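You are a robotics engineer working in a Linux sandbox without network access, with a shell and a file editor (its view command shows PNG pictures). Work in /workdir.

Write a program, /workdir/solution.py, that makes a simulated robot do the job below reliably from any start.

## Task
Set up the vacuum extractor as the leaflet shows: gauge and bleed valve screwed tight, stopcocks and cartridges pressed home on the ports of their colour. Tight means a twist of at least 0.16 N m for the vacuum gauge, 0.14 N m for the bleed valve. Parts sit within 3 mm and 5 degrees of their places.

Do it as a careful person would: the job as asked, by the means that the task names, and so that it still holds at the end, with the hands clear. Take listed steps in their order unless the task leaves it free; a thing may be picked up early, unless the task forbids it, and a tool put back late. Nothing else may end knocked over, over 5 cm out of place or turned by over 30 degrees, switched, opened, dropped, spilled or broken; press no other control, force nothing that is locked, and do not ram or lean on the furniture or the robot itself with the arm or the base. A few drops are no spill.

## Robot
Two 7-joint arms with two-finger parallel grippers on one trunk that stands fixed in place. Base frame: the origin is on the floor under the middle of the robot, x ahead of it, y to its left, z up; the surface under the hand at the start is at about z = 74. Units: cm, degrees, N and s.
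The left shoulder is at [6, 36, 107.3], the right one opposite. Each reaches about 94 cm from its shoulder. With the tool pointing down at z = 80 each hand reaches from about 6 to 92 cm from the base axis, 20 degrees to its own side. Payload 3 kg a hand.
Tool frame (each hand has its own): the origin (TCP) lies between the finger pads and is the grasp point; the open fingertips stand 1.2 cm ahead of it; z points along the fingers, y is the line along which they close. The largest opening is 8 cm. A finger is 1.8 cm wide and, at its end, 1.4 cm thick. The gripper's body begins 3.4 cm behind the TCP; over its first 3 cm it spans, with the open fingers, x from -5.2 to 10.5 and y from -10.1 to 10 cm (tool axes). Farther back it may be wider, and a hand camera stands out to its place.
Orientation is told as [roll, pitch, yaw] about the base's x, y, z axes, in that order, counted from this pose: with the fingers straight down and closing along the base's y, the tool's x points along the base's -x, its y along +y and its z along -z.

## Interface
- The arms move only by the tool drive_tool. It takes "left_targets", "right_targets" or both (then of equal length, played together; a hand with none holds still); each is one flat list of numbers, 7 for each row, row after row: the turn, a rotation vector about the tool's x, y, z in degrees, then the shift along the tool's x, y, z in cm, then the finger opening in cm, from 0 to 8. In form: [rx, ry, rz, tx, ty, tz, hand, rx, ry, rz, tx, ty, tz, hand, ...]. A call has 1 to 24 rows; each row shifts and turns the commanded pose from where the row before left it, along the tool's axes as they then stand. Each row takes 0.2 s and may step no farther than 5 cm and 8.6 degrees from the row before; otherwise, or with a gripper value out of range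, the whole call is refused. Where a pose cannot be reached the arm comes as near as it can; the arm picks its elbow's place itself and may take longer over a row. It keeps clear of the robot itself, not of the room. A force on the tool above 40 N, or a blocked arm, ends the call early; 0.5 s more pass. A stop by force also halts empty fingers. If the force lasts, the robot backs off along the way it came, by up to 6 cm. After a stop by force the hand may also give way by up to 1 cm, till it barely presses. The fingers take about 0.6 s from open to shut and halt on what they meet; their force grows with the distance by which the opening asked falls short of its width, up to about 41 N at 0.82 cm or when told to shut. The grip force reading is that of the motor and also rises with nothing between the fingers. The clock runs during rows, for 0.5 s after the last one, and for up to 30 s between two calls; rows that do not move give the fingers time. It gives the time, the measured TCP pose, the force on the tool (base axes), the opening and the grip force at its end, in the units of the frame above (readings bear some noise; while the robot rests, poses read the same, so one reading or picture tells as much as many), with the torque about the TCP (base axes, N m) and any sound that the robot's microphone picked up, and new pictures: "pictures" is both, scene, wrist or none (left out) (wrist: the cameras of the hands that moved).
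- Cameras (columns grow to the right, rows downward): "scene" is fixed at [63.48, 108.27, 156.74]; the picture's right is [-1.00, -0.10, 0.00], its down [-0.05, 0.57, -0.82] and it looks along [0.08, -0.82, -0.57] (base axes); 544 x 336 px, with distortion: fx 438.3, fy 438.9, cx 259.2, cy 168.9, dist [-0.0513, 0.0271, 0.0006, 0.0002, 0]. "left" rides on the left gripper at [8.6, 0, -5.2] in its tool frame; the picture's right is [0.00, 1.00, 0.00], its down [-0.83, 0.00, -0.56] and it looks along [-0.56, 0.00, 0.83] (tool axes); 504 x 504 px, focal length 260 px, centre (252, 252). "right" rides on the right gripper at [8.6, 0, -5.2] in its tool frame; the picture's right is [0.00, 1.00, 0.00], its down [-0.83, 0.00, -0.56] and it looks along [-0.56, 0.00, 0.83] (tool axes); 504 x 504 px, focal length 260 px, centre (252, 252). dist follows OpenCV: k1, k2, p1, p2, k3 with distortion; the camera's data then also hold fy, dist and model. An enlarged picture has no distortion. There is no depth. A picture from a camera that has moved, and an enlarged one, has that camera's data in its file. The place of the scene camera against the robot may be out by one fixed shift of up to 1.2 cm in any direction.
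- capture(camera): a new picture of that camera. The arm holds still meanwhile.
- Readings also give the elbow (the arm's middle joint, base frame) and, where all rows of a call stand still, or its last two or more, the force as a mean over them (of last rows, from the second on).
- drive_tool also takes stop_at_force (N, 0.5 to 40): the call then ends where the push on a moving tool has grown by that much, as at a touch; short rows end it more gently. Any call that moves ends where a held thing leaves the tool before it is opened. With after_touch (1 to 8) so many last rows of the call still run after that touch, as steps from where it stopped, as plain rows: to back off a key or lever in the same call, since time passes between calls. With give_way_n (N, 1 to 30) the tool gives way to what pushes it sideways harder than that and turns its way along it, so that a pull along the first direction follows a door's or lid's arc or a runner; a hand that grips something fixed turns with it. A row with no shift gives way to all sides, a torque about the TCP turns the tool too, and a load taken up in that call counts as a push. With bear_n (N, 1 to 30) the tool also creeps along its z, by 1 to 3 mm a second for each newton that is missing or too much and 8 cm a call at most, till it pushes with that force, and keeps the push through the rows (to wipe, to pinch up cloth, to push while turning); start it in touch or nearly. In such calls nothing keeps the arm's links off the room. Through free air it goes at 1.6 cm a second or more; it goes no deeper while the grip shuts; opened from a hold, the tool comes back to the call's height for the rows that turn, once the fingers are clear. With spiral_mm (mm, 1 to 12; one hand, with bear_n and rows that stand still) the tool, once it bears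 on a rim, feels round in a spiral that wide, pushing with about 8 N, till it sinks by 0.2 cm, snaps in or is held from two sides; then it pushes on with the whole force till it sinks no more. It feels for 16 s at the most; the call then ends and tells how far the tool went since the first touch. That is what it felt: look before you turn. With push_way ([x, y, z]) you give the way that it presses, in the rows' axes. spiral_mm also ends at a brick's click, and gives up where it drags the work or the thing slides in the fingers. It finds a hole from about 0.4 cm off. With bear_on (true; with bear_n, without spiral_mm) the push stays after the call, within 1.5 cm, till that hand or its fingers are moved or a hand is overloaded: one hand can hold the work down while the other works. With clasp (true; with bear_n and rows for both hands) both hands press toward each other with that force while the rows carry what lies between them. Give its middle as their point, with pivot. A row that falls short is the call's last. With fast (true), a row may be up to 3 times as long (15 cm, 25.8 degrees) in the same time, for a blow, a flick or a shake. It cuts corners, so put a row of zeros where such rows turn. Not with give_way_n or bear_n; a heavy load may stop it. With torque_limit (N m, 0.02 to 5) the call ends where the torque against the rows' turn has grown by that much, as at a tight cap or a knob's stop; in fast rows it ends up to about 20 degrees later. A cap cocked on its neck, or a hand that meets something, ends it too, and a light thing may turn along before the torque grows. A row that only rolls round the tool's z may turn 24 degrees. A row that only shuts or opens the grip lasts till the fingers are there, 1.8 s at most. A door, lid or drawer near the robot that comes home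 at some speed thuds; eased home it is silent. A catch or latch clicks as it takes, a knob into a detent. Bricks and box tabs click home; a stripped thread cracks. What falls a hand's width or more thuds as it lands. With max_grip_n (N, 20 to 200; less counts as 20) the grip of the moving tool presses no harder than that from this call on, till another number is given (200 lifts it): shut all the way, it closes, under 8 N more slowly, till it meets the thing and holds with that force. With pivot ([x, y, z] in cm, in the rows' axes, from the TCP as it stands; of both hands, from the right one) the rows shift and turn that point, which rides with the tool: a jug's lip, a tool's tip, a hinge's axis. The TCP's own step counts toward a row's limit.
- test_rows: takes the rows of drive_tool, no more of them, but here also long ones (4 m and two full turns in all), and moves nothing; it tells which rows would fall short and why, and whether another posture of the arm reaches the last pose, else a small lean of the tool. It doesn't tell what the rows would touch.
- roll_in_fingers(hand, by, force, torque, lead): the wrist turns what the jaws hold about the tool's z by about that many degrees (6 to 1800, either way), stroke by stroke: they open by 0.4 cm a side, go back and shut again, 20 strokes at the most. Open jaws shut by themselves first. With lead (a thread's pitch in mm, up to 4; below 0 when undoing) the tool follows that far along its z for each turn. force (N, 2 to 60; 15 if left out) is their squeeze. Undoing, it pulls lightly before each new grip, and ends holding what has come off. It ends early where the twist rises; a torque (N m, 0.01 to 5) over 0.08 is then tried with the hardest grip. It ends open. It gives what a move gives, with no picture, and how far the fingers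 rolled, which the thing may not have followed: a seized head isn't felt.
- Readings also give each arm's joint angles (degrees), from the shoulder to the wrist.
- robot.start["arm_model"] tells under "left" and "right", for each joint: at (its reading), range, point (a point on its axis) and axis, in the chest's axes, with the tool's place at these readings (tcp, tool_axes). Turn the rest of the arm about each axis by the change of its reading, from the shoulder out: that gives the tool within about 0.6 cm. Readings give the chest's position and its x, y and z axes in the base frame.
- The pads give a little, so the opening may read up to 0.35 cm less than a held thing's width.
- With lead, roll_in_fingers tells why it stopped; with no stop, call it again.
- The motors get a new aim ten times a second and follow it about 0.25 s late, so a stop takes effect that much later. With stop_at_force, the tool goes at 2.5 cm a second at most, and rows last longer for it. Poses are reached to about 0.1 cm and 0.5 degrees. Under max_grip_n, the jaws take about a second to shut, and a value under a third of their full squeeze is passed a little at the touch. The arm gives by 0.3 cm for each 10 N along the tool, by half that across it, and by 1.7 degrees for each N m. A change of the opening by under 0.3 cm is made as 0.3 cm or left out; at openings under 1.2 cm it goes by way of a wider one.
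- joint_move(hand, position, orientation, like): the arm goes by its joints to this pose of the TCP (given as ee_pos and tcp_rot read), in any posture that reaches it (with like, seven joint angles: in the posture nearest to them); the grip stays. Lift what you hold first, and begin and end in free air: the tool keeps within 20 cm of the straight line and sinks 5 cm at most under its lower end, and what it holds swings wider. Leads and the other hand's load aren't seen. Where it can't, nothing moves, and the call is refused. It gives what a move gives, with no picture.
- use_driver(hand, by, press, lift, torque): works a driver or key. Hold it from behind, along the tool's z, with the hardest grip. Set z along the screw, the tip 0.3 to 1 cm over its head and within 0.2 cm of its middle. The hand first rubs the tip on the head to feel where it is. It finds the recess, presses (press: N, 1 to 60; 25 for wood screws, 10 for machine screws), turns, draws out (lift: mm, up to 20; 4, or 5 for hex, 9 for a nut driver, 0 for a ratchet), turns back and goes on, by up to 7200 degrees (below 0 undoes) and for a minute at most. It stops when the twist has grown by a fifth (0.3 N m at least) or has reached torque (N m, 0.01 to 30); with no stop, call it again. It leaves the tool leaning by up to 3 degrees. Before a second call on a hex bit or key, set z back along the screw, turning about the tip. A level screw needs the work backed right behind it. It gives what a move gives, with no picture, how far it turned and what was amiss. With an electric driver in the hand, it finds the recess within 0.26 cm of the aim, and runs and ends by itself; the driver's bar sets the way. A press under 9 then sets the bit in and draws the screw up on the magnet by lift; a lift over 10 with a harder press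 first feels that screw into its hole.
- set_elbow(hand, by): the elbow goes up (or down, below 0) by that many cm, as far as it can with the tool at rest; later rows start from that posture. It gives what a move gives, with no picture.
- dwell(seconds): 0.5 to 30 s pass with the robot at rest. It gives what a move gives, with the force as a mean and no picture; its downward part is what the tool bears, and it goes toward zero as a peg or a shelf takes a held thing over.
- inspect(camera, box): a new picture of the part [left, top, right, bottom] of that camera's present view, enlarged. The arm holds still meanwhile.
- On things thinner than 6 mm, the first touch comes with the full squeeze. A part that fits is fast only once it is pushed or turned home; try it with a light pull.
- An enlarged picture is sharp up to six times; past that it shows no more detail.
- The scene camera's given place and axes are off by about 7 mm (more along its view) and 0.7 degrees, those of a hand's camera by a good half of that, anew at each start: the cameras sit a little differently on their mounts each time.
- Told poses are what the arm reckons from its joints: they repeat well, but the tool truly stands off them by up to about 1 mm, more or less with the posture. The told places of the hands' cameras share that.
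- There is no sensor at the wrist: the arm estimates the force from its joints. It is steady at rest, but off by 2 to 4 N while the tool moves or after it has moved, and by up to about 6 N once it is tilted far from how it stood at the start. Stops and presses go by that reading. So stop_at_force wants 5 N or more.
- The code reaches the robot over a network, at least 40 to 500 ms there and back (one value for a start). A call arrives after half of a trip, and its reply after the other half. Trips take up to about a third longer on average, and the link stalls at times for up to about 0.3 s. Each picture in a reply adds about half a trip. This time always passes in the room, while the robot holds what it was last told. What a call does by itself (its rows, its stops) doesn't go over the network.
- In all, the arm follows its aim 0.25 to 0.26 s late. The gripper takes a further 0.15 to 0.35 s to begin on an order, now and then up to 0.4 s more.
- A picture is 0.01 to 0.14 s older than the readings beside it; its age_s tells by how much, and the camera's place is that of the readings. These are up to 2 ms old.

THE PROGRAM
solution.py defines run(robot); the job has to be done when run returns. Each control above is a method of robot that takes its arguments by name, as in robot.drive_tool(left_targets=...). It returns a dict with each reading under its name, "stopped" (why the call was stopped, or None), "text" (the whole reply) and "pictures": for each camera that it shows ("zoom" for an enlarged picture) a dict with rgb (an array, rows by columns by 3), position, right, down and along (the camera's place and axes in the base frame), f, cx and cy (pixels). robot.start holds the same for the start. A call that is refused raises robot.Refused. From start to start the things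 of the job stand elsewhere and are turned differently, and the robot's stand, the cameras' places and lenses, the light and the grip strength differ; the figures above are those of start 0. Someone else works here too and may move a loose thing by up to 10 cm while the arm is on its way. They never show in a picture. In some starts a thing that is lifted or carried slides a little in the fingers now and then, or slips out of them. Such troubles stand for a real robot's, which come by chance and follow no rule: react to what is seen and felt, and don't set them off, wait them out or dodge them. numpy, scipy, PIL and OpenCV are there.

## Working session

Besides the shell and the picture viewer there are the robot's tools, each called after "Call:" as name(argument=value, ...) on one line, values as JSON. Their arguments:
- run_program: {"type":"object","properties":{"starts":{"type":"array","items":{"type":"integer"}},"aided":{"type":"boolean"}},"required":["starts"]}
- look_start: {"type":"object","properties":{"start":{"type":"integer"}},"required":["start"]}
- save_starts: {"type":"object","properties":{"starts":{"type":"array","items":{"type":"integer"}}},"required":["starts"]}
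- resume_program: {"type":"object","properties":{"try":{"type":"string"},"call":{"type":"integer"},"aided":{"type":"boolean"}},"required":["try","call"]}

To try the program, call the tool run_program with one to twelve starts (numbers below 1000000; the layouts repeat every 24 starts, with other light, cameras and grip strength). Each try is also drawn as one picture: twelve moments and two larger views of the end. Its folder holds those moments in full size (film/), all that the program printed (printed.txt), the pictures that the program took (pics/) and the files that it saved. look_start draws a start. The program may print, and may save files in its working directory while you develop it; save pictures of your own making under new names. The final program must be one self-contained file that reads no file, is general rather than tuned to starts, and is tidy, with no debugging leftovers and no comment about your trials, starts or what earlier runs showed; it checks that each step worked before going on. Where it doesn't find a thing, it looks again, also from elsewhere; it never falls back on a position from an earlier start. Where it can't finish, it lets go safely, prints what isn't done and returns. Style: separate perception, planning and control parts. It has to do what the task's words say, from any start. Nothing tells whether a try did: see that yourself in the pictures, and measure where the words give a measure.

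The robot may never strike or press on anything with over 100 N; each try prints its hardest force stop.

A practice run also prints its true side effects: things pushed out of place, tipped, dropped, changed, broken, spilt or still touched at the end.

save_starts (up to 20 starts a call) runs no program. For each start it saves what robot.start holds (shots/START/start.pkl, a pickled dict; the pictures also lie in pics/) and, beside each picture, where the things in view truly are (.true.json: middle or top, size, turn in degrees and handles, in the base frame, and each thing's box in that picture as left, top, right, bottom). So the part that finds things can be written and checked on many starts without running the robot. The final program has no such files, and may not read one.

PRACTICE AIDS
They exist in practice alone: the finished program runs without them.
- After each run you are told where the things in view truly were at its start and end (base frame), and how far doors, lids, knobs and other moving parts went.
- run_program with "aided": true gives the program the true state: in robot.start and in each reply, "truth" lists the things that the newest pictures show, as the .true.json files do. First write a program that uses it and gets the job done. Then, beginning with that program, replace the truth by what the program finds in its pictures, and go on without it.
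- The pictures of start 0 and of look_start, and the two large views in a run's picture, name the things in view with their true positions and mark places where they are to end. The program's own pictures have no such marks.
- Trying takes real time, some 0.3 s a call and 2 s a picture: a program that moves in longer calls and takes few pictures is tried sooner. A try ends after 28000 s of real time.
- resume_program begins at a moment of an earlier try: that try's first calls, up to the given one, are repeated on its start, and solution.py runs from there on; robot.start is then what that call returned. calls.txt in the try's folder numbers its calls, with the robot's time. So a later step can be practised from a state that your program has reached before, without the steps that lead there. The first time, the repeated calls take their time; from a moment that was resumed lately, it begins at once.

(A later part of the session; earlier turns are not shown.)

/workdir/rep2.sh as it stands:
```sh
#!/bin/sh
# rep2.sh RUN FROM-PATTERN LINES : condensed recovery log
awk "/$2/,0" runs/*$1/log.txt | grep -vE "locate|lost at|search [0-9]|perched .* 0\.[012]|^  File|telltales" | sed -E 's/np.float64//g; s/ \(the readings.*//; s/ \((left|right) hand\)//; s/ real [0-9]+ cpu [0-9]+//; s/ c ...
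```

```bash
cd /workdir; grep -E "MODE|RESULT|FORCED" runs/030_*/log.txt | sed -E 's/runs.030_start//; s/.log.txt//; s/\| yaw.*//' | cut -c1-90 | paste -sd' ' | sed 's/ \([0-9]*:MODE\)/\n\1/g; s/[0-9]*:\(!! FORCED\|RESULT\)//g' | cut -c1-420; ./rep2.sh 030_start113 "== rack" 22 230; ./rep2.sh 030_start111 "== rack" 22 230
```

```text
110:MODE s  ok lid   SLIP red stopcock (66.10 -20.74 87.18   FAIL red stopcock ution.py", line 2113, in _in  SLIP yellow stopcock (66.11 -9.34 88.94   ok yellow stopcock slip  SLIP green stopcock (65.99 -25.22 87.14   ok green stopcock slip
111:MODE rt  SLIP rack (66.43 17.63 87.26   FAIL rack ile "solution.py", line 2113, in _in
112:MODE s  ok lid   SLIP red stopcock (73.60 -18.25 78.61   ok red stopcock slip  SLIP yellow stopcock (75.19 -9.40 78.62   ok yellow stopcock slip  SLIP green stopcock (72.78 -22.67 87.19   ok green stopcock slip
113:MODE rt  SLIP rack (61.77 34.64 87.18   FAIL rack y
114:MODE rt  SLIP rack (66.18 18.53 87.27   ok rack slip  SLIP tube (82.96 34.16 78.53   ok tube slip  SLIP tube (74.66 12.39 87.23   ok tube slip  SLIP tube (83.68 25.11 78.56   ok tube slip
115:MODE rt  SLIP rack (66.61 17.64 87.33   FAIL rack ile "solution.py", line 2113, in _in
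116:MODE rt  SLIP rack (66.15 19.84 87.29   FAIL rack ile "solution.py", line 2113, in _in
117:MODE rt  SLIP rack (62.42 27.24 87.23   FAIL rack y
118:MODE c  ok lid   ok red stopcock   ok yellow stopcock   ok green stopcock   SLIP red cartridge (86.99 -18.92 78.54   ok red cartridge slip  SLIP yellow cartridge (85.83 -27.77 87.20   ok yellow cartridge slip  SLIP green cartridge (85.69 -12.78 87.19   ok green cartridge slip
119:MODE rt  SLIP rack (61.97 31.99 87.22   FAIL rack y
== rack call 40 t 96
  [11] measure rack 0.93 (61.77 34.65 74.00 | yaw -96.50 tilt 0.05) rot [-0.05 -0.01 -0.03] 
    grasp rack o 1.35 call 47
    drive {}  call 49 t 111.7 [61.78, 34.69, 96.56] [0.0, 0.3, -6.8] F [-0.4, -0.3, 1.9] Tz -0.1 o 2.34 0.0  thud
!! FORCED SLIP rack (61.77 34.64 87.18 | yaw -96.50 tilt 0.15)
the rack slipped in the fingers
== find rack call 54 t 121
  [12] askew [(0.61, [61.1, 34.3, 76.0], -100, 86), (0.58, [69.2, 32.3, 76.9], -93, 93)]
  [14] settle rack False (64.11 32.84 76.36 | dir -5 tilt 102.6) [(0.48, 103, (-7.21)), (0.46, 102, (-5.96)), (0.39, 87, (-8.38))]
  [18] askew [(0.57, [61.6, 37.0, 78.8], -88, 102), (0.51, [61.9, 34.7, 74.0], -93, 104)]
  [20] settle rack False (66.85 30.09 72.51 | dir 172 tilt 95.3) [(0.42, 95, (-6.06)), (0.4, 102, (-8.26)), (0.28, 103, (-3.97))]
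  [24] askew [(0.43, [60.2, 39.5, 72.2], -89, 89), (0.43, [59.6, 33.1, 74.0], -93, 69)]
  [26] settle rack False (64.21 33.27 72.01 | dir 174 tilt 71.4) [(0.28, 71, (-7.64)), (0.25, 71, (-7.58)), (0.15, 98, (-10.36))]
  [30] askew [(0.78, [62.9, 47.8, 74.9], -104, 69), (0.68, [63.8, 40.7, 80.0], -110, 66)]
  [32] settle rack False (65.69 40.58 79.22 | dir -179 tilt 70.8) [(0.19, 71, (-2.67)), (0.14, 67, (-2.34)), (0.09, 69, (-7.7))]
  NOT FOUND rack on None mid [61.8 34.6 92.2] (61.79 34.64 87.17 | dir 170 tilt 0.1) truth 
RESULT FAIL rack y
    self.find(part, seat)
    ~~~~~~~~~^^^^^^^^^^^^
    try: _find(self, part, seat)
         ~~~~~^^^^^^^^^^^^^^^^^^
    raise Missing(f"the {part} is not to be found")
== rack call 42 t 100
  [12] measure rack 0.87 (59.24 32.15 73.98 | yaw -87.21 tilt 0.07) rot [0.06 0.05 0.08] 
    grasp rack o 1.35 call 49
!! FORCED SLIP rack (66.43 17.63 87.26 | yaw -93.31 tilt 0.28)
the rack slipped in the fingers
== find rack call 56 t 126
  [13] askew [(0.86, [55.2, 20.3, 76.4], -91, 109), (0.84, [55.6, 20.2, 76.3], -91, 110)]
  [15] settle rack True (63.54 20.08 80.91 | dir 179 tilt 123.8) [(0.8, 109, (-0.53)), (0.8, 109, (-0.55)), (0.51, 124, (-0.27))]
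  FOUND rack on None mid [59.4 20.1 78.1] (63.54 20.08 80.91 | dir 179 tilt 123.8) truth 
  rescue left lean [  -1.  -52.   -0. -181.] hold [0.   0.19 8.66] axis in tool [-0.95 -0.   -0.31] 2.0 cpu 1
  [19] measure rack 0.40 (63.43 20.08 80.91 | yaw -90.89 tilt 123.80) rot [-0.01 -0.   -0.01] 
    drive {'stop_at_force': 7}  call 70 t 191.9 [56.24, 20.13, 76.78] [0.2, 52.0, 179.6] F [-1.7, 1.2, -1.8] Tz -0.08 o 2.01 0.0 row 3: touch 
the fingers met the rack too early
== find rack call 71 t 193
  [20] askew [(0.85, [55.0, 20.2, 75.6], -92, 103), (0.76, [56.0, 20.7, 77.3], -89, 114)]
  [22] settle rack True (59.93 19.99 77.38 | dir 178 tilt 108.5) [(0.78, 109, (-0.45)), (0.63, 109, (-0.46)), (0.5, 125, (-0.29))]
  FOUND rack on None mid [55.2 20.2 75.8] (59.93 19.99 77.38 | dir 178 tilt 108.5) truth 
  rescue left lean [  -2.  -52.   -0. -182.] hold [0.   1.18 9.17] axis in tool [-0.83 -0.   -0.55] 2.0 cpu 0
  [26] measure rack 0.72 (59.98 20.01 77.37 | yaw -92.20 tilt 108.70) rot [0.17 0.03 0.01] 
    grasp rack o 1.29 call 87
  [27] measure_held rack 0.88 (58.84 20.17 84.78 | yaw -92.28 tilt 138.24) rot [ 0.13 29.73  0.05] 
  lay left [60. 21. 85.] [ -53.    9.    0. -100.] (60.36 23.76 75.92 | dir -100 tilt 32.3) cpu 1
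```

```bash
cd /workdir && ls && wc -l src/*.py && cat exp.sh && cat rep2.sh
```

```text
_e.py
_t.py
_v.py
body.py
dev.py
devtail.py
exp.sh
fit0.py
lib0.py
m_all.py
m_all2.py
m_hand.py
m_lid.py
m_rack.py
m_side.py
pick.py
pics
refine.py
rep.sh
rep2.sh
runs
shots
show.py
solution.py
src
st2py.py
start0
sub.py
t1.py
t_find.py
t_held.py
t_held2.py
t_mc.py
t_mcplot.py
t_plan.py
t_plan2.py
t_pose.py
t_search.py
t_spin.py
t_tank.py
tmp
tools_montage.py
truth.py
  467 src/1_geometry.py
  426 src/2_perception.py
  399 src/3_planning.py
  104 src/4_control.py
  580 src/5_job.py
 1976 total
#!/bin/sh
cat src/[1-5]_*.py devtail.py ${1:-body.py} > solution.py && python -c "import solution"
#!/bin/sh
# rep2.sh RUN FROM-PATTERN LINES : condensed recovery log
awk "/$2/,0" runs/*$1/log.txt | grep -vE "locate|lost at|search [0-9]|perched .* 0\.[012]|^  File|telltales" | sed -E 's/np.float64//g; s/ \(the readings.*//; s/ \((left|right) hand\)//; s/ real [0-9]+ cpu [0-9]+//; s/ change .*rot/ rot/' | cut -c1-${4:-175} | head -${3:-50}
```

```bash
cd /workdir && cat src/1_geometry.py src/2_*.py
```

```text
"""Sets up the vacuum extractor in the leaflet's order.

Steps: tank, rack, four tubes, lid, gauge and bleed valve, stopcocks, cartridges.
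Sections: geometry, models, perception, planning, control, job.
Units are cm, degrees, N and N m; a pose is a 4 x 4 matrix in the base frame.
"""
import itertools
from collections import namedtuple
from contextlib import suppress
from functools import cached_property, lru_cache
from operator import itemgetter

import cv2
import numpy as np
from scipy.spatial.transform import Rotation


class Trouble(Exception):
    """A step did not go as it should."""


class Moved(Trouble):
    """A thing has been found at another place, so what was planned for it no longer holds."""


class Missing(Trouble):
    """A part has been looked for everywhere in vain."""


first = itemgetter(0)


# ======================================================================
# Geometry
# ======================================================================

def frame(x=0.0, y=0.0, z=0.0, yaw=0.0):
    pose = turn(0, 0, yaw)
    pose[:3, 3] = x, y, z
    return pose


def turn(rx, ry, rz):
    """The pose of a rotation vector."""
    pose = np.eye(4)
    pose[:3, :3] = Rotation.from_rotvec([rx, ry, rz], degrees=True).as_matrix()
    return pose


def rotvec(pose):
    return Rotation.from_matrix(pose[:3, :3]).as_rotvec(degrees=True)


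def inv(pose):
    return np.linalg.inv(pose)


def apply(pose, points):
    return np.asarray(points, float) @ pose[:3, :3].T + pose[:3, 3]


def moved(pose, shift):
    """The pose shifted along the base axes."""
    return frame(*shift) @ pose


def raised(pose, height):
    return moved(pose, (0, 0, height))


def yaw_of(pose):
    return bearing(pose[:, 0])


def tilt_of(pose):
    return float(np.degrees(np.arccos(np.clip(pose[2, 2], -1, 1))))


def upright(pose):
    return frame(*pose[:3, 3], yaw_of(pose))


def bearing(vector):
    return float(np.degrees(np.arctan2(vector[1], vector[0])))


def wrap(angle):
    return (angle + 180) % 360 - 180


def facing_like(pose, other):
    """The pose, turned end for end if it then faces more like the other."""
    return pose @ turn(0, 0, 180) if abs(wrap(yaw_of(pose) - yaw_of(other))) > 90 else pose


def level_distance(a, b):
    return float(np.linalg.norm((a - b)[:2, 3]))


def apart(a, b):
    """Distance and angle between two poses."""
    step = inv(a) @ b
    return float(np.linalg.norm(step[:3, 3])), float(np.linalg.norm(rotvec(step)))


FINGERS_DOWN = np.diag([-1.0, 1.0, -1.0, 1.0])


def tool_at(point, yaw=0.0, pitch=0.0):
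    """A tool pose; with a pitch above 0 the fingers lean toward the camera's side."""
    return frame(*point, yaw) @ turn(0, pitch, 0) @ FINGERS_DOWN


# ======================================================================
# Models of the things
# ======================================================================

class Shape:
    """A rigid thing in its own frame: the edges it shows and the room it takes."""

    def __init__(self):
        self.points = np.zeros((0, 3))
        self.tangents = np.zeros((0, 3))
        self.pillars = []
        self.domes = []
        self.solids = []
        self.lever = None

    def _edge(self, points, tangents):
        self.points = np.vstack([self.points, points])
        self.tangents = np.vstack([self.tangents, tangents])
        return self

    def ring(self, x, y, z, radius, count=24):
        angle = np.linspace(0, 2 * np.pi, count, endpoint=False)
        cos, sin, zero = np.cos(angle), np.sin(angle), np.zeros(count)
        return self._edge(np.c_[x + radius * cos, y + radius * sin, z + zero], np.c_[-sin, cos, zero])

    def line(self, start, end, spacing=0.5):
        start, span = np.array(start, float), np.subtract(end, start)
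        length = np.linalg.norm(span)
        count = max(2, round(length / spacing))
        share = (np.arange(count)[:, None] + 0.5) / count
        return self._edge(start + share * span, np.tile(span / length, (count, 1)))

    def rectangle(self, half_x, half_y, z, corner=0.2):
        for side in (-1, 1):
            self.line((corner - half_x, side * half_y, z), (half_x - corner, side * half_y, z))
            self.line((side * half_x, corner - half_y, z), (side * half_x, half_y - corner, z), 0.35)
        return self

    def pillar(self, x, y, radius, z0, z1):
        """The outline of an upright cylinder, which depends on where it is seen from."""
        self.pillars.append((x, y, radius, z0, z1))
        return self

    def dome(self, x, y, z, radius, side):
        """The outline of a ball's upper (side 1) or lower (side -1) half."""
        self.domes.append((x, y, z, radius, side))
        return self

    def cylinder(self, x, y, radius, z0, z1, opaque=True):
        self.solids.append((True, np.array([x, y, (z0 + z1) / 2]),
                            np.array([radius, radius, (z1 - z0) / 2]), opaque))
        return self

    def box(self, low, high, opaque=True):
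        self.solids.append((False, np.add(low, high) / 2, np.abs(np.subtract(high, low)) / 2, opaque))
        return self

    def joined(self, parts):
        """A new shape: this one with upright parts, given as (shape, (x, y, z))."""
        whole = Shape()
        for shape, (x, y, z) in [(self, (0, 0, 0)), *parts]:
            whole._edge(shape.points + (x, y, z), shape.tangents)
            whole.pillars += [(px + x, py + y, r, z0 + z, z1 + z) for px, py, r, z0, z1 in shape.pillars]
            whole.solids += [(kind, mid + (x, y, z), half, opaque) for kind, mid, half, opaque in shape.solids]
        return whole

    def edges(self, eye):
        """Points and tangents of the edges that the thing itself does not hide from the eye."""
        seen = Shape()._edge(self.points, self.tangents)
        for x, y, radius, z0, z1 in self.pillars:
            distance = np.hypot(eye[0] - x, eye[1] - y)
            if distance > 1.5 * radius:
                for angle in np.arctan2(eye[1] - y, eye[0] - x) + np.arccos(radius / distance) * np.array([-1, 1]):
                    px, py = x + radius * np.cos(angle), y + radius * np.sin(angle)
                    seen.line((px, py, z0), (px, py, z1), 0.15 if z1 - z0 < 3 else 0.3)
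        for *middle, radius, side in self.domes:
            ray = eye - middle
            across = np.array([-ray[1], ray[0], 0]) + 1e-9
            axes = np.array([across, np.cross(ray, across), ray])
            axes /= np.linalg.norm(axes, axis=1, keepdims=True)
            rim = Shape().ring(0, 0, radius ** 2 / np.linalg.norm(ray), radius, 32 if radius > 0.5 else 16)
            points, tangents = rim.points @ axes, rim.tangents @ axes
            half = side * points[:, 2] > 0
            seen._edge(middle + points[half], tangents[half])
        shown = ~self.hides(seen.points, eye, -0.03)
        return seen.points[shown], seen.tangents[shown]

    def hides(self, points, eye, margin):
        """Which of the points lie behind the opaque solids, grown by the margin."""
        ray = eye - points
        ray[np.abs(ray) < 1e-9] = 1e-9
        hidden = np.zeros(len(points), bool)
        for is_round, middle, half, opaque in self.solids:
            if not opaque:
                continue
            start, size = points - middle, half + margin
            low, high = (-size - start) / ray, (size - start) / ray
            enter, leave = np.minimum(low, high).max(1), np.maximum(low, high).min(1)
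            if is_round:
                a, b = (ray[:, :2] ** 2).sum(1), (ray[:, :2] * start[:, :2]).sum(1)
                root = np.sqrt(np.maximum(b * b - a * ((start[:, :2] ** 2).sum(1) - size[0] ** 2), 0))
                enter, leave = np.maximum(enter, (-b - root) / a), np.minimum(leave, (root - b) / a)
            hidden |= np.maximum(enter, 0) < np.minimum(leave, 1)
        return hidden

    @cached_property
    def bounds(self):
        middles, halves = (np.array([solid[k] for solid in self.solids]) for k in (1, 2))
        return (middles - halves).min(0), (middles + halves).max(0)

    @property
    def height(self):
        return self.bounds[1][2]

    @cached_property
    def corners(self):
        return np.array(list(itertools.product(*zip(*self.bounds))))

    def distance(self, points, from_above=False):
        """The least distance of the points from the solids; below 0 inside them and, from above, under them."""
        least = np.inf
        for is_round, middle, half, _ in self.solids:
            out = np.abs(points - middle) - half
            if from_above:
                out[:, 2] = points[:, 2] - middle[2] - half[2]
            if is_round:
                out = np.c_[np.linalg.norm((points - middle)[:, :2], axis=1) - half[0], out[:, 2]]
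            gap = np.linalg.norm(np.maximum(out, 0), axis=1) + np.minimum(out.max(1), 0)
            least = min(least, gap.min())
        return least

    def skin(self, spacing=0.5):
        """Points spread over the surface of the solids."""
        skin = []
        for is_round, middle, half, _ in self.solids:
            axes = [np.linspace(-h, h, int(np.ceil(2 * h / spacing)) + 1) for h in half]
            grid = np.stack(np.meshgrid(*axes), -1).reshape(-1, 3)
            grid = grid[np.isclose(np.abs(grid), half).any(1)]
            if is_round:
                grid[:, :2] /= np.maximum(np.linalg.norm(grid[:, :2], axis=1) / half[0], 1)[:, None]
            skin.append(middle + grid)
        return np.vstack(skin)


BENCH = 74.0
# The free part of the bench lies between its front edge and the leaflet.
FRONT, BACK = 52.0, 94.0
# Where a hand's camera sits on its tool.
MOUNT = frame(8.6, 0, -5.2) @ turn(0, -34.1, 0) @ turn(0, 0, 90)
# Long things lie along their own x and face their own -y; z = 0 is their foot.
PORTS = (-6.6, -2.8, 2.8, 6.6)
BOSSES = {"gauge": -10.4, "valve": 10.4}
SLOTS = (-6.75, -2.25, 2.25, 6.75)
COLOURS = ("red", "yellow", "green", "blue")
TANK_RIM = 11.7
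TANK_FLOOR = 1.0
RACK_BASE = 0.4
RACK_SHELF = 6.0
LID_UNDERSIDE = 2.4
LID_TOP = 3.4
SOCKET_TOP = 4.4
BOSS_TOP = 5.2
STOPCOCK_FOOT = 3.65
CARTRIDGE_FOOT = 6.25
STEM = 1.05
# The width of each thing where it is gripped, and the opening with which the fingers pass over it.
WIDTH = {"tank": 0.6, "rack": 1.4, "lid": 6.9, "tube": 1.6, "gauge": 4.0, "valve": 2.6, "stopcock": 1.2,
         "cartridge": 1.55}
OPENING = {"tank": 2.4, "rack": 2.5, "lid": 7.9, "tube": 2.5, "gauge": 5.0, "valve": 3.6, "stopcock": 2.1,
           "cartridge": 3.0}


def feet_shape():
    """The tank's feet, which show more sharply than its glass."""
    shape = Shape()
    for x, y in itertools.product((-10, 10), (-2.8, 2.8)):
        shape.ring(x, y, 0.1, 0.795, 32)
    return shape


def tank_shape():
    shape = feet_shape().rectangle(12.15, 4.16, 11.57)
    for x, y in itertools.product((-1, 1), repeat=2):
        shape.line((12.1 * x, 4.1 * y, 0.5), (12.1 * x, 4.1 * y, 11), 1.0)
    for side in (-1, 1):
        shape.line((-3, -4.2, 2.25 + 0.67 * side), (3, -4.2, 2.25 + 0.67 * side), 0.4)
        shape.line((3 * side, -4.2, 1.6), (3 * side, -4.2, 2.9), 0.3)
        shape.box((-12.2, 3.6 * side, 0), (12.2, 4.2 * side, TANK_RIM), False)
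        shape.box((11.6 * side, -4.2, 0), (12.2 * side, 4.2, TANK_RIM), False)
    return shape.box((-12.2, -4.2, 0), (12.2, 4.2, TANK_FLOOR), False)


def rack_shape():
    shape = Shape().rectangle(11.455, 3.47, 0.34, 0.6).box((-11.45, -3.47, 0), (11.45, 3.47, 0.34))
    for z in (1.79, RACK_SHELF):
        shape.rectangle(9.0, 1.6, z).box((-9, -1.6, z - 0.4), (9, 1.6, z))
        for x in PORTS:
            shape.ring(x, 0, z, 0.848)
    shape.ring(0, 0, 10.1, 0.55).pillar(0, 0, 0.7, 6.1, 9.9)
    return shape.cylinder(0, 0, 0.7, 0, 10.05)


def lid_shape():
    shape = Shape().rectangle(12.18, 4.195, 3.27).rectangle(12.18, 4.195, 2.55)
    shape.box((-12.18, -4.195, 2.55), (12.18, 4.195, 3.27))
    for x in PORTS:
        shape.ring(x, 0, 3.43, 1.187, 40).ring(x, 0, SOCKET_TOP, 0.652)
        shape.cylinder(x, 0, 0.65, LID_TOP, SOCKET_TOP)
    for x in BOSSES.values():
        shape.ring(x, 0, BOSS_TOP, 1.095, 32).ring(x, 0, BOSS_TOP, 0.62).ring(x, 0, LID_TOP, 1.1, 32)
        shape.pillar(x, 0, 1.095, LID_TOP, BOSS_TOP).cylinder(x, 0, 1.095, LID_TOP - 0.1, BOSS_TOP)
    for x, y in itertools.product((-11.1, 11.1), (-3.15, 3.15)):
        shape.cylinder(x, y, 0.4, 0, LID_UNDERSIDE)
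    return shape


def tube_shape():
    shape = Shape().ring(0, 0, 7.34, 0.82, 32).ring(0, 0, 8.94, 0.82, 32).ring(0, 0, 9.66, 0.8)
    shape.pillar(0, 0, 0.82, 7.34, 8.94).pillar(0, 0, 0.8, 0.8, 7.3).dome(0, 0, 0.47, 0.8, -1)
    return shape.cylinder(0, 0, 0.82, 7.34, 8.94).cylinder(0, 0, 0.8, 0, 9.7, False)


def gauge_shape():
    shape = Shape().ring(0, 0, 3.9, 1.8, 64).pillar(0, 0, 1.99, 1.9, 3.75).ring(0, 0, 1.85, 1.98, 48)
    shape.ring(0, 0, 1.8, 1.8, 48).ring(0, 0, 1.6, 0.8)
    shape.pillar(0, 0, 0.5, 0.2, STEM).ring(0, 0, 0.17, 0.5).ring(0, 0, 0, 0.38, 16)
    return shape.cylinder(0, 0, 1.99, 1.8, 3.85).cylinder(0, 0, 0.75, STEM, 1.8).cylinder(0, 0, 0.5, 0, STEM)


def valve_shape():
    shape = Shape().ring(0, 0, 3.67, 1.22, 48).pillar(0, 0, 1.283, 2.15, 3.55).ring(0, 0, 2.13, 1.274, 32)
    shape.pillar(0, 0, 0.496, 0.2, STEM).ring(0, 0, 0.1, 0.5).ring(0, 0, 1.14, 0.8)
    return shape.cylinder(0, 0, 1.25, 2.05, 3.66).cylinder(0, 0, 0.8, STEM, 2.05).cylinder(0, 0, 0.49, 0, STEM)


def stopcock_shape():
    shape = Shape().ring(0, 0, 3.49, 0.622, 32).ring(0, 0, 3.49, 0.323, 16).ring(0, 0, 0.864, 0.622, 32)
    shape.pillar(0, 0, 0.62, 0.9, 3.4).ring(0, 0, 0.05, 0.177, 16).pillar(0, 0, 0.184, 0.1, 0.7)
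    shape.cylinder(0, 0, 0.615, 0.8, 3.49).cylinder(0, 0, 0.18, 0, 0.8)
    shape.pillar(0, -1.2, 0.215, 1.07, 2.69).ring(0, -1.2, 2.69, 0.215, 16).ring(0, -1.2, 1.07, 0.215, 16)
    shape.dome(0, -1.2, 2.59, 0.21, 1).dome(0, -1.2, 1.17, 0.21, -1)
    shape.lever = (0, -1.2, 1.9)
    return shape.cylinder(0, -1.2, 0.215, 1.07, 2.69).box((-0.28, -1.0, 1.4), (0.28, -0.5, 1.95))


def cartridge_shape():
    shape = Shape().ring(0, 0, 7.4, 1.046, 40).ring(0, 0, 7.4, 0.655).ring(0, 0, 7.21, 1.054, 32)
    shape.ring(0, 0, 4.82, 0.794, 32).ring(0, 0, 6.61, 0.804, 32).ring(0, 0, 1.17, 0.77).ring(0, 0, 0.06, 0.18, 16)
    shape.pillar(0, 0, 0.794, 4.82, 6.6).pillar(0, 0, 0.77, 1.2, 4.8).pillar(0, 0, 0.185, 0.1, 0.7)
    return shape.cylinder(0, 0, 0.77, 1.1, 7.2).cylinder(0, 0, 1.045, 7.2, 7.4).cylinder(0, 0, 0.18, 0, 1.1)


def holder_shape(half_x, half_y, height):
    shape = Shape().rectangle(half_x, half_y, height).rectangle(half_x, half_y, 0.02)
    return shape.box((-half_x, -half_y, -0.5), (half_x, half_y, height))


def hand_shape(opening):
    """The gripper in its tool frame."""
    shape = Shape().box((-1.9, -10, -6), (1.9, 10, -3.45)).box((-2.6, -10.2, -12), (2.6, 10.2, -6))
    shape.box((-5.2, -1.7, -8.5), (-2.5, 1.7, -4.5)).cylinder(0, 0, 4.6, -24, -11, False)
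    shape.box((6.9, -1.5, -6.4), (10.5, 1.5, -4.2), False).box((2.6, -1.5, -8.5), (11.2, 1.5, -6.4), False)
< truncated lines 376-609 >
...re the picture's edge lies along each normal (pixels), and its contrast."""
    steps = np.arange(-reach - 1, reach + 1.01, 0.5)
    profile = 0
    for side in (-2, 0, 2):
        spots = pixels[:, None] + steps[:, None] * normals[:, None] + side * (normals[:, None, ::-1] * (-1, 1))
        profile = profile + cv2.remap(view.smooth, spots.astype(np.float32), None, cv2.INTER_CUBIC,
                                      borderMode=cv2.BORDER_REPLICATE) / 3
    slope = np.linalg.norm(profile[:, 2:] - profile[:, :-2], axis=2)
    before, middle, after, steps = slope[:, :-2], slope[:, 1:-1], slope[:, 2:], steps[2:-2]
    merit = np.where((middle >= before) & (middle > after), middle, 0) * np.exp(-(steps / reach) ** 2)
    best = (np.arange(len(pixels)), merit.argmax(1))
    bend = np.minimum(before[best] - 2 * middle[best] + after[best], -1e-6)
    offsets = steps[best[1]] + np.clip(0.25 * (before[best] - after[best]) / bend, -0.5, 0.5)
    return offsets, np.where(merit[best] > 0, middle[best], 0)


def edge_equations(view, shape, pose, reach, frames):
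    """Weighted linear equations for the small motions, in the frames, that lay the shape on the picture."""
    points, tangents = view.edges(shape, pose)
    if len(points) == 0:
        return np.zeros((0, 6 * len(frames))), np.zeros(0)
    normals = view.normals(points, tangents)
    offsets, contrast = edge_offsets(view, view.project(points), normals, reach)
    weight = np.sqrt(np.clip((contrast - 1.5) / 8, 0, 1) / (1 + (offsets / max(0.6, reach / 4)) ** 2))
    local = (points - view.eye) @ view.pose[:3, :3]
    pull = np.c_[normals, -(normals * local[:, :2]).sum(1) / local[:, 2]] * (view.focal / local[:, 2:])
    pull = pull @ view.pose[:3, :3].T
    columns = []
    for about in frames:
        columns += [pull @ about[:3, :3], np.cross(points - about[:3, 3], pull) @ about[:3, :3] * np.pi / 180]
    weight /= EDGE_NOISE
    return np.hstack(columns) * weight[:, None], offsets * weight


def twist(motion):
    return frame(*motion[:3]) @ turn(*motion[3:])


# The error of one edge point in pixels, allowing for neighbours that err alike.
EDGE_NOISE = 2.5
# How far a pose is trusted: along x, y, z and about x, y, z.
STANDING = (3, 3, 0.06, 0.1, 0.1, 20)
LOOSE = (3, 3, 3, 30, 30, 30)


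def fit(views, shape, guess, trust, slack=0.25, about=None):
    """The pose that lays the shape's edges on the pictures', from a guess that is off by up to the slack."""
    about = upright(guess) if about is None else about
    prior = np.diag(1 / np.array(trust, float))
    motion, pose = np.zeros(6), guess
    for share in (1, 1, 0.6, 0.6, 0.3, 0.3, 0.15, 0.1, 0, 0):
        blocks = [edge_equations(view, shape, pose, max(2.5, share * slack * view.scale(pose[:3, 3])),
                                 [about @ frame(*motion[:3])]) for view in views]
        matrix = np.vstack([block[0] for block in blocks] + [prior])
        wanted = np.concatenate([block[1] for block in blocks] + [-prior @ motion])
        motion = motion + np.linalg.lstsq(matrix, wanted, rcond=None)[0]
        pose = about @ twist(motion) @ inv(about) @ guess
    return pose


def edge_marks(views, shape, pose):
    """For each edge point of the shape that shows, how well its picture bears it out: 1 at best."""
    marks = [np.zeros(0)]
    for view in views:
        points, tangents = view.edges(shape, pose)
        if len(points):
            seen = cv2.remap(view.field(), np.float32(view.project(points))[None], None, cv2.INTER_LINEAR)[0]
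            marks.append((seen * doubled(view.normals(points, tangents))).sum(1))
    return np.concatenate(marks)


def agreement(views, shape, pose):
    """The share, roughly, of the shape's edges that the pictures bear out."""
    marks = edge_marks(views, shape, pose)
    return float(marks.sum() / max(len(marks), 30))


def lever_spin(views, shape, pose):
    """The angle by which the pictures clearly show a part's lever to be turned from the pose."""
    def evidence(spin):
        turned = pose @ turn(0, 0, spin)
        if apply(turned, shape.lever)[2] < BENCH - 0.05:
            return -np.inf
        return (edge_marks(views, shape, turned) - 0.3).sum() + 2.5 * (spin == 0)

    return max(range(0, 360, 4), key=evidence)


def standing(pose):
    return frame(*pose[:2, 3], BENCH, yaw_of(pose))


def best_fit(views, shape, guesses, trust, slack, about=None):
    """The agreement and the pose of the best fit; the first guess has the benefit of the doubt."""
    poses = [fit(views, shape, guess, trust, slack, about) for guess in guesses]
    marks = [agreement(views, shape, pose) for pose in poses]
    pose = poses[np.argmax(np.add(marks, 0.05 * (np.arange(len(marks)) == 0)))]
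    if shape.lever and (spin := lever_spin(views, shape, pose)):
        pose = fit(views, shape, pose @ turn(0, 0, spin), trust, slack / 3, about)
    return agreement(views, shape, pose), pose


def fit_standing(view, shape, pose):
    """Agreement and pose of a thing that stands on the bench within about 2 cm of a pose."""
    pose = standing(pose)
    rough = candidates([view], shape, spun(pose, range(-5, 6)), (2, 2), 0.2)[0]
    return best_fit([view], shape, [pose, rough], STANDING, 0.25)


def fit_held(view, shape, pose, tool):
    """Agreement and pose of a part that may have slid and swung between the pads."""
    axes = (tool @ turn(0, -55, 0))[:3, [0, 2, 1]].T
    rocked = [tool @ turn(angle, 0, 0) @ inv(tool) @ pose for angle in (0, -1, 1, -2, 2)]
    swung = [tool @ turn(0, angle, 0) @ inv(tool) @ pose for angle in np.arange(-15, 15.1, 1.5)]
    near = candidates([view], shape, rocked, (0.25, 0.2, 0.2), (0.05, 0.2, 0.04), 2, axes)
    far = candidates([view], shape, swung, (1.4, 1.4, 0.15), (0.08, 0.2, 0.05), 8, axes)
    return best_fit([view], shape, [*near, pose, *far], (0.3, 0.08, 0.3, 1, 3, 1.5), 0.15, tool)


def search_bench(view, shape, middle, spans):
    """Where on the bench a thing that faces the robot shows best: (agreement, pose), the best first."""
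    found = []
    for rough in candidates([view], shape, spun(frame(*middle, BENCH), range(-170, -9, 4)), spans, 0.55, 12):
        near = candidates([view], shape, spun(rough, np.arange(-4, 4.1, 1.33)), (0.6, 0.6), 0.15)
        found.append(best_fit([view], shape, near, (3, 3, 0.2, 0.2, 0.2, 20), 0.3))
    return sorted(found, key=first, reverse=True)


def calibrate(groups, shape, poses):
    """The correction of a hand camera's mount, from groups of views of one standing thing.

    The views of a group differ only by a turn of the wrist. The poses are the thing's as each
    view shows it by the told mount. Gives the correction and the thing's pose.
    """
    views = [view for group in groups for view in group]
    seen = [inv(view.told) @ pose for view, pose in zip(views, poses)]
    corners = np.array(list(itertools.product((-8, 8), (-3, 3), (0, 6))), float)
    start = frame(*np.mean([pose[:2, 3] for pose in poses], 0), BENCH, yaw_of(poses[0]))
    trust = np.r_[[0.6] * 3, [0.6] * 3, 5, 5, 0.01, 0.1, 0.1, 20, ([0.04] * 3 + [0.06] * 3) * len(groups)]
    values = np.zeros(len(trust))
    for reach in (None, None, 8, 5, 4, 3, 2.5, 2.5, 2.5):
        correction, pose = twist(values[:6]), start @ twist(values[6:12])
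        matrix, wanted = [np.diag(1 / trust)], [-values / trust]
        for index, group in enumerate(groups):
            columns = np.r_[:12, 12 + 6 * index:18 + 6 * index]
            there = pose @ twist(values[columns[12:]])
            for view in group:
                view.pose = view.told @ correction
                frames = [view.pose, there, there]
                if reach is None:
                    shown = apply(view.pose @ seen[views.index(view)], corners)
                    block, error = point_equations(apply(there, corners), shown, frames)
                else:
                    block, error = edge_equations(view, shape, there, reach, frames)
                rows = np.zeros((len(error), len(values)))
                rows[:, columns] = block * np.repeat([-1, 1, 1], 6)
                matrix.append(rows)
                wanted.append(error)
        values = values + np.linalg.lstsq(np.vstack(matrix), np.concatenate(wanted), rcond=None)[0]
    return twist(values[:6]), start @ twist(values[6:12])


def point_equations(points, targets, frames):
    """Linear equations for the small motions, in the frames, that bring points onto targets."""
    pull, spots = np.tile(np.eye(3), (len(points), 1)) / 0.15, np.repeat(points, 3, 0)
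    columns = []
    for about in frames:
        columns += [pull @ about[:3, :3], np.cross(spots - about[:3, 3], pull) @ about[:3, :3] * np.pi / 180]
    return np.hstack(columns), (targets - points).ravel() / 0.15


HUES = {"red": 2, "yellow": 46, "green": 145, "blue": 225}


def hue_masks(rgb):
    """For each strong colour, the pixels that have it."""
    hue, saturation, value = cv2.split(cv2.cvtColor(np.float32(rgb) / 255, cv2.COLOR_RGB2HSV))
    return {name: (saturation > 0.36) & (value > 0.1) & (np.abs(wrap(hue - own)) < 25) for name, own in HUES.items()}


def colour_name(colours):
    """The name of the strong colour that most of the samples have, or None."""
    if len(colours) == 0:
        return None
    votes = {name: mask.mean() for name, mask in hue_masks(colours[None]).items()}
    name = max(votes, key=votes.get)
    return name if votes[name] > 0.4 else None


def ring_colour(view, pose, x, z, radius):
    return colour_name(view.colours(apply(pose, Shape().ring(x, 0, z, radius).points)))


# For each small part: the height of its most telling patch, that patch's tones beside the part's colour,
# and the tilts in which the part comes to rest on the bench.
TELLTALE = {"tube": (8.15, ("white",), (0, 90, 180)), "gauge": (2.4, ("white", "yellow"), (50, 90, 180)),
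            "valve": (2.6, ("black",), (69, 180)), "stopcock": (2.3, (), (90, 180)),
            "cartridge": (5.7, (), (87, 180))}


def part_colour(view, part, pose):
    return ring_colour(view, pose, 0, *{"stopcock": (3.1, 0.5), "cartridge": (5.7, 0.7)}[part.kind])


def colour_fits(views, part, pose):
    """Tells that no picture shows another colour there than the part's own, if it has one."""
    return part.colour is None or all(part_colour(view, part, pose) in (None, part.colour) for view in views)


def telltales(view, part, things, count):
    """Points where the picture has a lost part's tones and no known thing accounts for them; the likeliest first."""
    x, y = np.meshgrid(np.arange(FRONT + 1, BACK + 2, 0.25), np.arange(-60, 60, 0.25))
    points = np.dstack([x, y, np.full(x.shape, BENCH + 1)])
    pixels = np.float32(view.project(points))
    rgb = cv2.remap(view.smooth, pixels, None, cv2.INTER_LINEAR, borderMode=cv2.BORDER_REPLICATE)
    grey = rgb.mean(2)
    around = cv2.medianBlur(np.uint8(grey), 61) + 1.0
    patch, ground = (cv2.morphologyEx(grey, cv2.MORPH_OPEN, np.ones((size, size), np.uint8)) for size in (4, 17))
    masks = {**hue_masks(rgb), "black": grey < 0.55 * around,
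             "white": np.clip(3 * (patch / np.maximum(ground, around) - 1.08), 0, 1)}
    weight = np.max([masks[tone] for tone in TELLTALE[part.kind][1] or (part.colour,)], axis=0).astype(np.float32)
    weight *= ((pixels > 0) & (pixels < view.size - 1)).all(2)
    marked = weight > 0
    supports = [thing for thing in things if thing.kind in (*STOCK, "lid")]
    blind = view.screens[:1] + screens_of(thing for thing in things if thing not in supports)
    weight[marked] *= np.where(hidden(points[marked], view.eye, screens_of(supports), 0.2), 0.2, 1)
    weight[marked] *= ~hidden(points[marked], view.eye, blind, 0.35)
    distance = np.hypot(x - part.pose[0, 3], y - part.pose[1, 3])
    weight = cv2.GaussianBlur(weight, (0, 0), 2.5) / (1 + (distance / 25) ** 2)
    found = []
    while len(found) < count and weight.max() > 0.025:
        best = points[np.unravel_index(weight.argmax(), weight.shape)]
        weight[np.linalg.norm(points - best, axis=2) < 3.5] = 0
        ray = np.linspace(best, view.eye, 60)
        found.append(ray[np.argmin(hidden(ray, view.eye, screens_of(supports), 0.0))])
    return found


def refine(views, shape, guesses, height, spins=(0,), axes=np.eye(3)):
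    """Agreement and pose of the fit from each rough guess at a thing that may lie in any way."""
    for guess in guesses:
        near = candidates(views, shape, tipped(guess, height, (0, 4, 8), 4, spins), (0.2, 0.2, 0.4), (0.1, 0.1, 0.2),
                          1, axes)
        yield best_fit(views, shape, near, LOOSE, 0.25, guess @ frame(0, 0, height))


def fit_fallen(views, part, point, eye):
    """Agreements and poses of a small part whose telling patch lies on the line from the point to the eye."""
    height, _, rests = TELLTALE[part.kind]
    ray = (eye - point) / np.linalg.norm(eye - point)
    axes = Rotation.align_vectors([ray], [(0, 0, 1)])[0].as_matrix().T
    skin, span = part.shape.skin(), 2 if part.kind == "gauge" else 1
    spins = (0, 90, 180, 270) if part.shape.lever else (0,)
    guesses = []
    for tilts, step, depth, count in ((rests, 6, 0, 3), (range(0, 181, 15), 15, part.shape.height / 3, 6)):
        poses = tipped(frame(*point) @ frame(0, 0, -height), height, tilts, step, spins)
        poses = [moved(pose, ray * (depth + (point[2] - 1 - apply(pose, skin)[:, 2].min()) / ray[2])) for pose in poses]
        guesses += candidates(views, part.shape, poses, (span, span, depth + 0.3), (0.2, 0.2, 0.3), count, axes, 20)
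    return refine(views, part.shape, guesses, height, axes=axes)


# The angles by which the long parts may come to rest rolled about their length.
ROLLS = {"lid": (0, 20, -20), "rack": (0, 20, -20, 45, -45, 75, -75, 106, -106)}


def fit_askew(views, shape, guesses):
    """Agreements and poses of a long part that lies within about 1 cm and 10 degrees of one of the guesses."""
    middle = shape.height / 2
    near = [candidates(views, shape, tipped(guess, middle, (0, 5, 10), 5, (-4, 0, 4)), (0.8, 0.8, 1.2), 0.4)[0]
            for guess in guesses]
    return sorted(refine(views, shape, near, middle, (0, -2, 2)), key=first, reverse=True)


def search_askew(views, part):
    """Agreements and poses of a long part that has come down near its last place, perhaps on top of something."""
    centre = frame(*part.pose[:2, 3], BENCH + 9, yaw_of(part.pose))
    poses = [centre @ turn(0, 0, yaw) @ turn(0, pitch, 0) @ turn(roll, 0, 0) @ frame(0, 0, -part.shape.height / 2)
             for yaw in range(-88, 89, 8) for pitch in (0, 10, -10, 20, -20, 32, -32) for roll in ROLLS[part.kind]]
    return fit_askew(views, part.shape, candidates(views, part.shape, poses, (14, 14, 8), 1.2, 10, alike=25))


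def fit_perched(views, part, spot):
    """Agreement and pose of a part that stands at a spot, however it is turned there."""
    rough = candidates(views, part.shape, [spot], (0.3, 0.3, 0.8), 0.1, 2)
    return best_fit(views, part.shape, [spot, *rough], (0.3, 0.3, 0.4, 2, 2, 10), 0.2)
```

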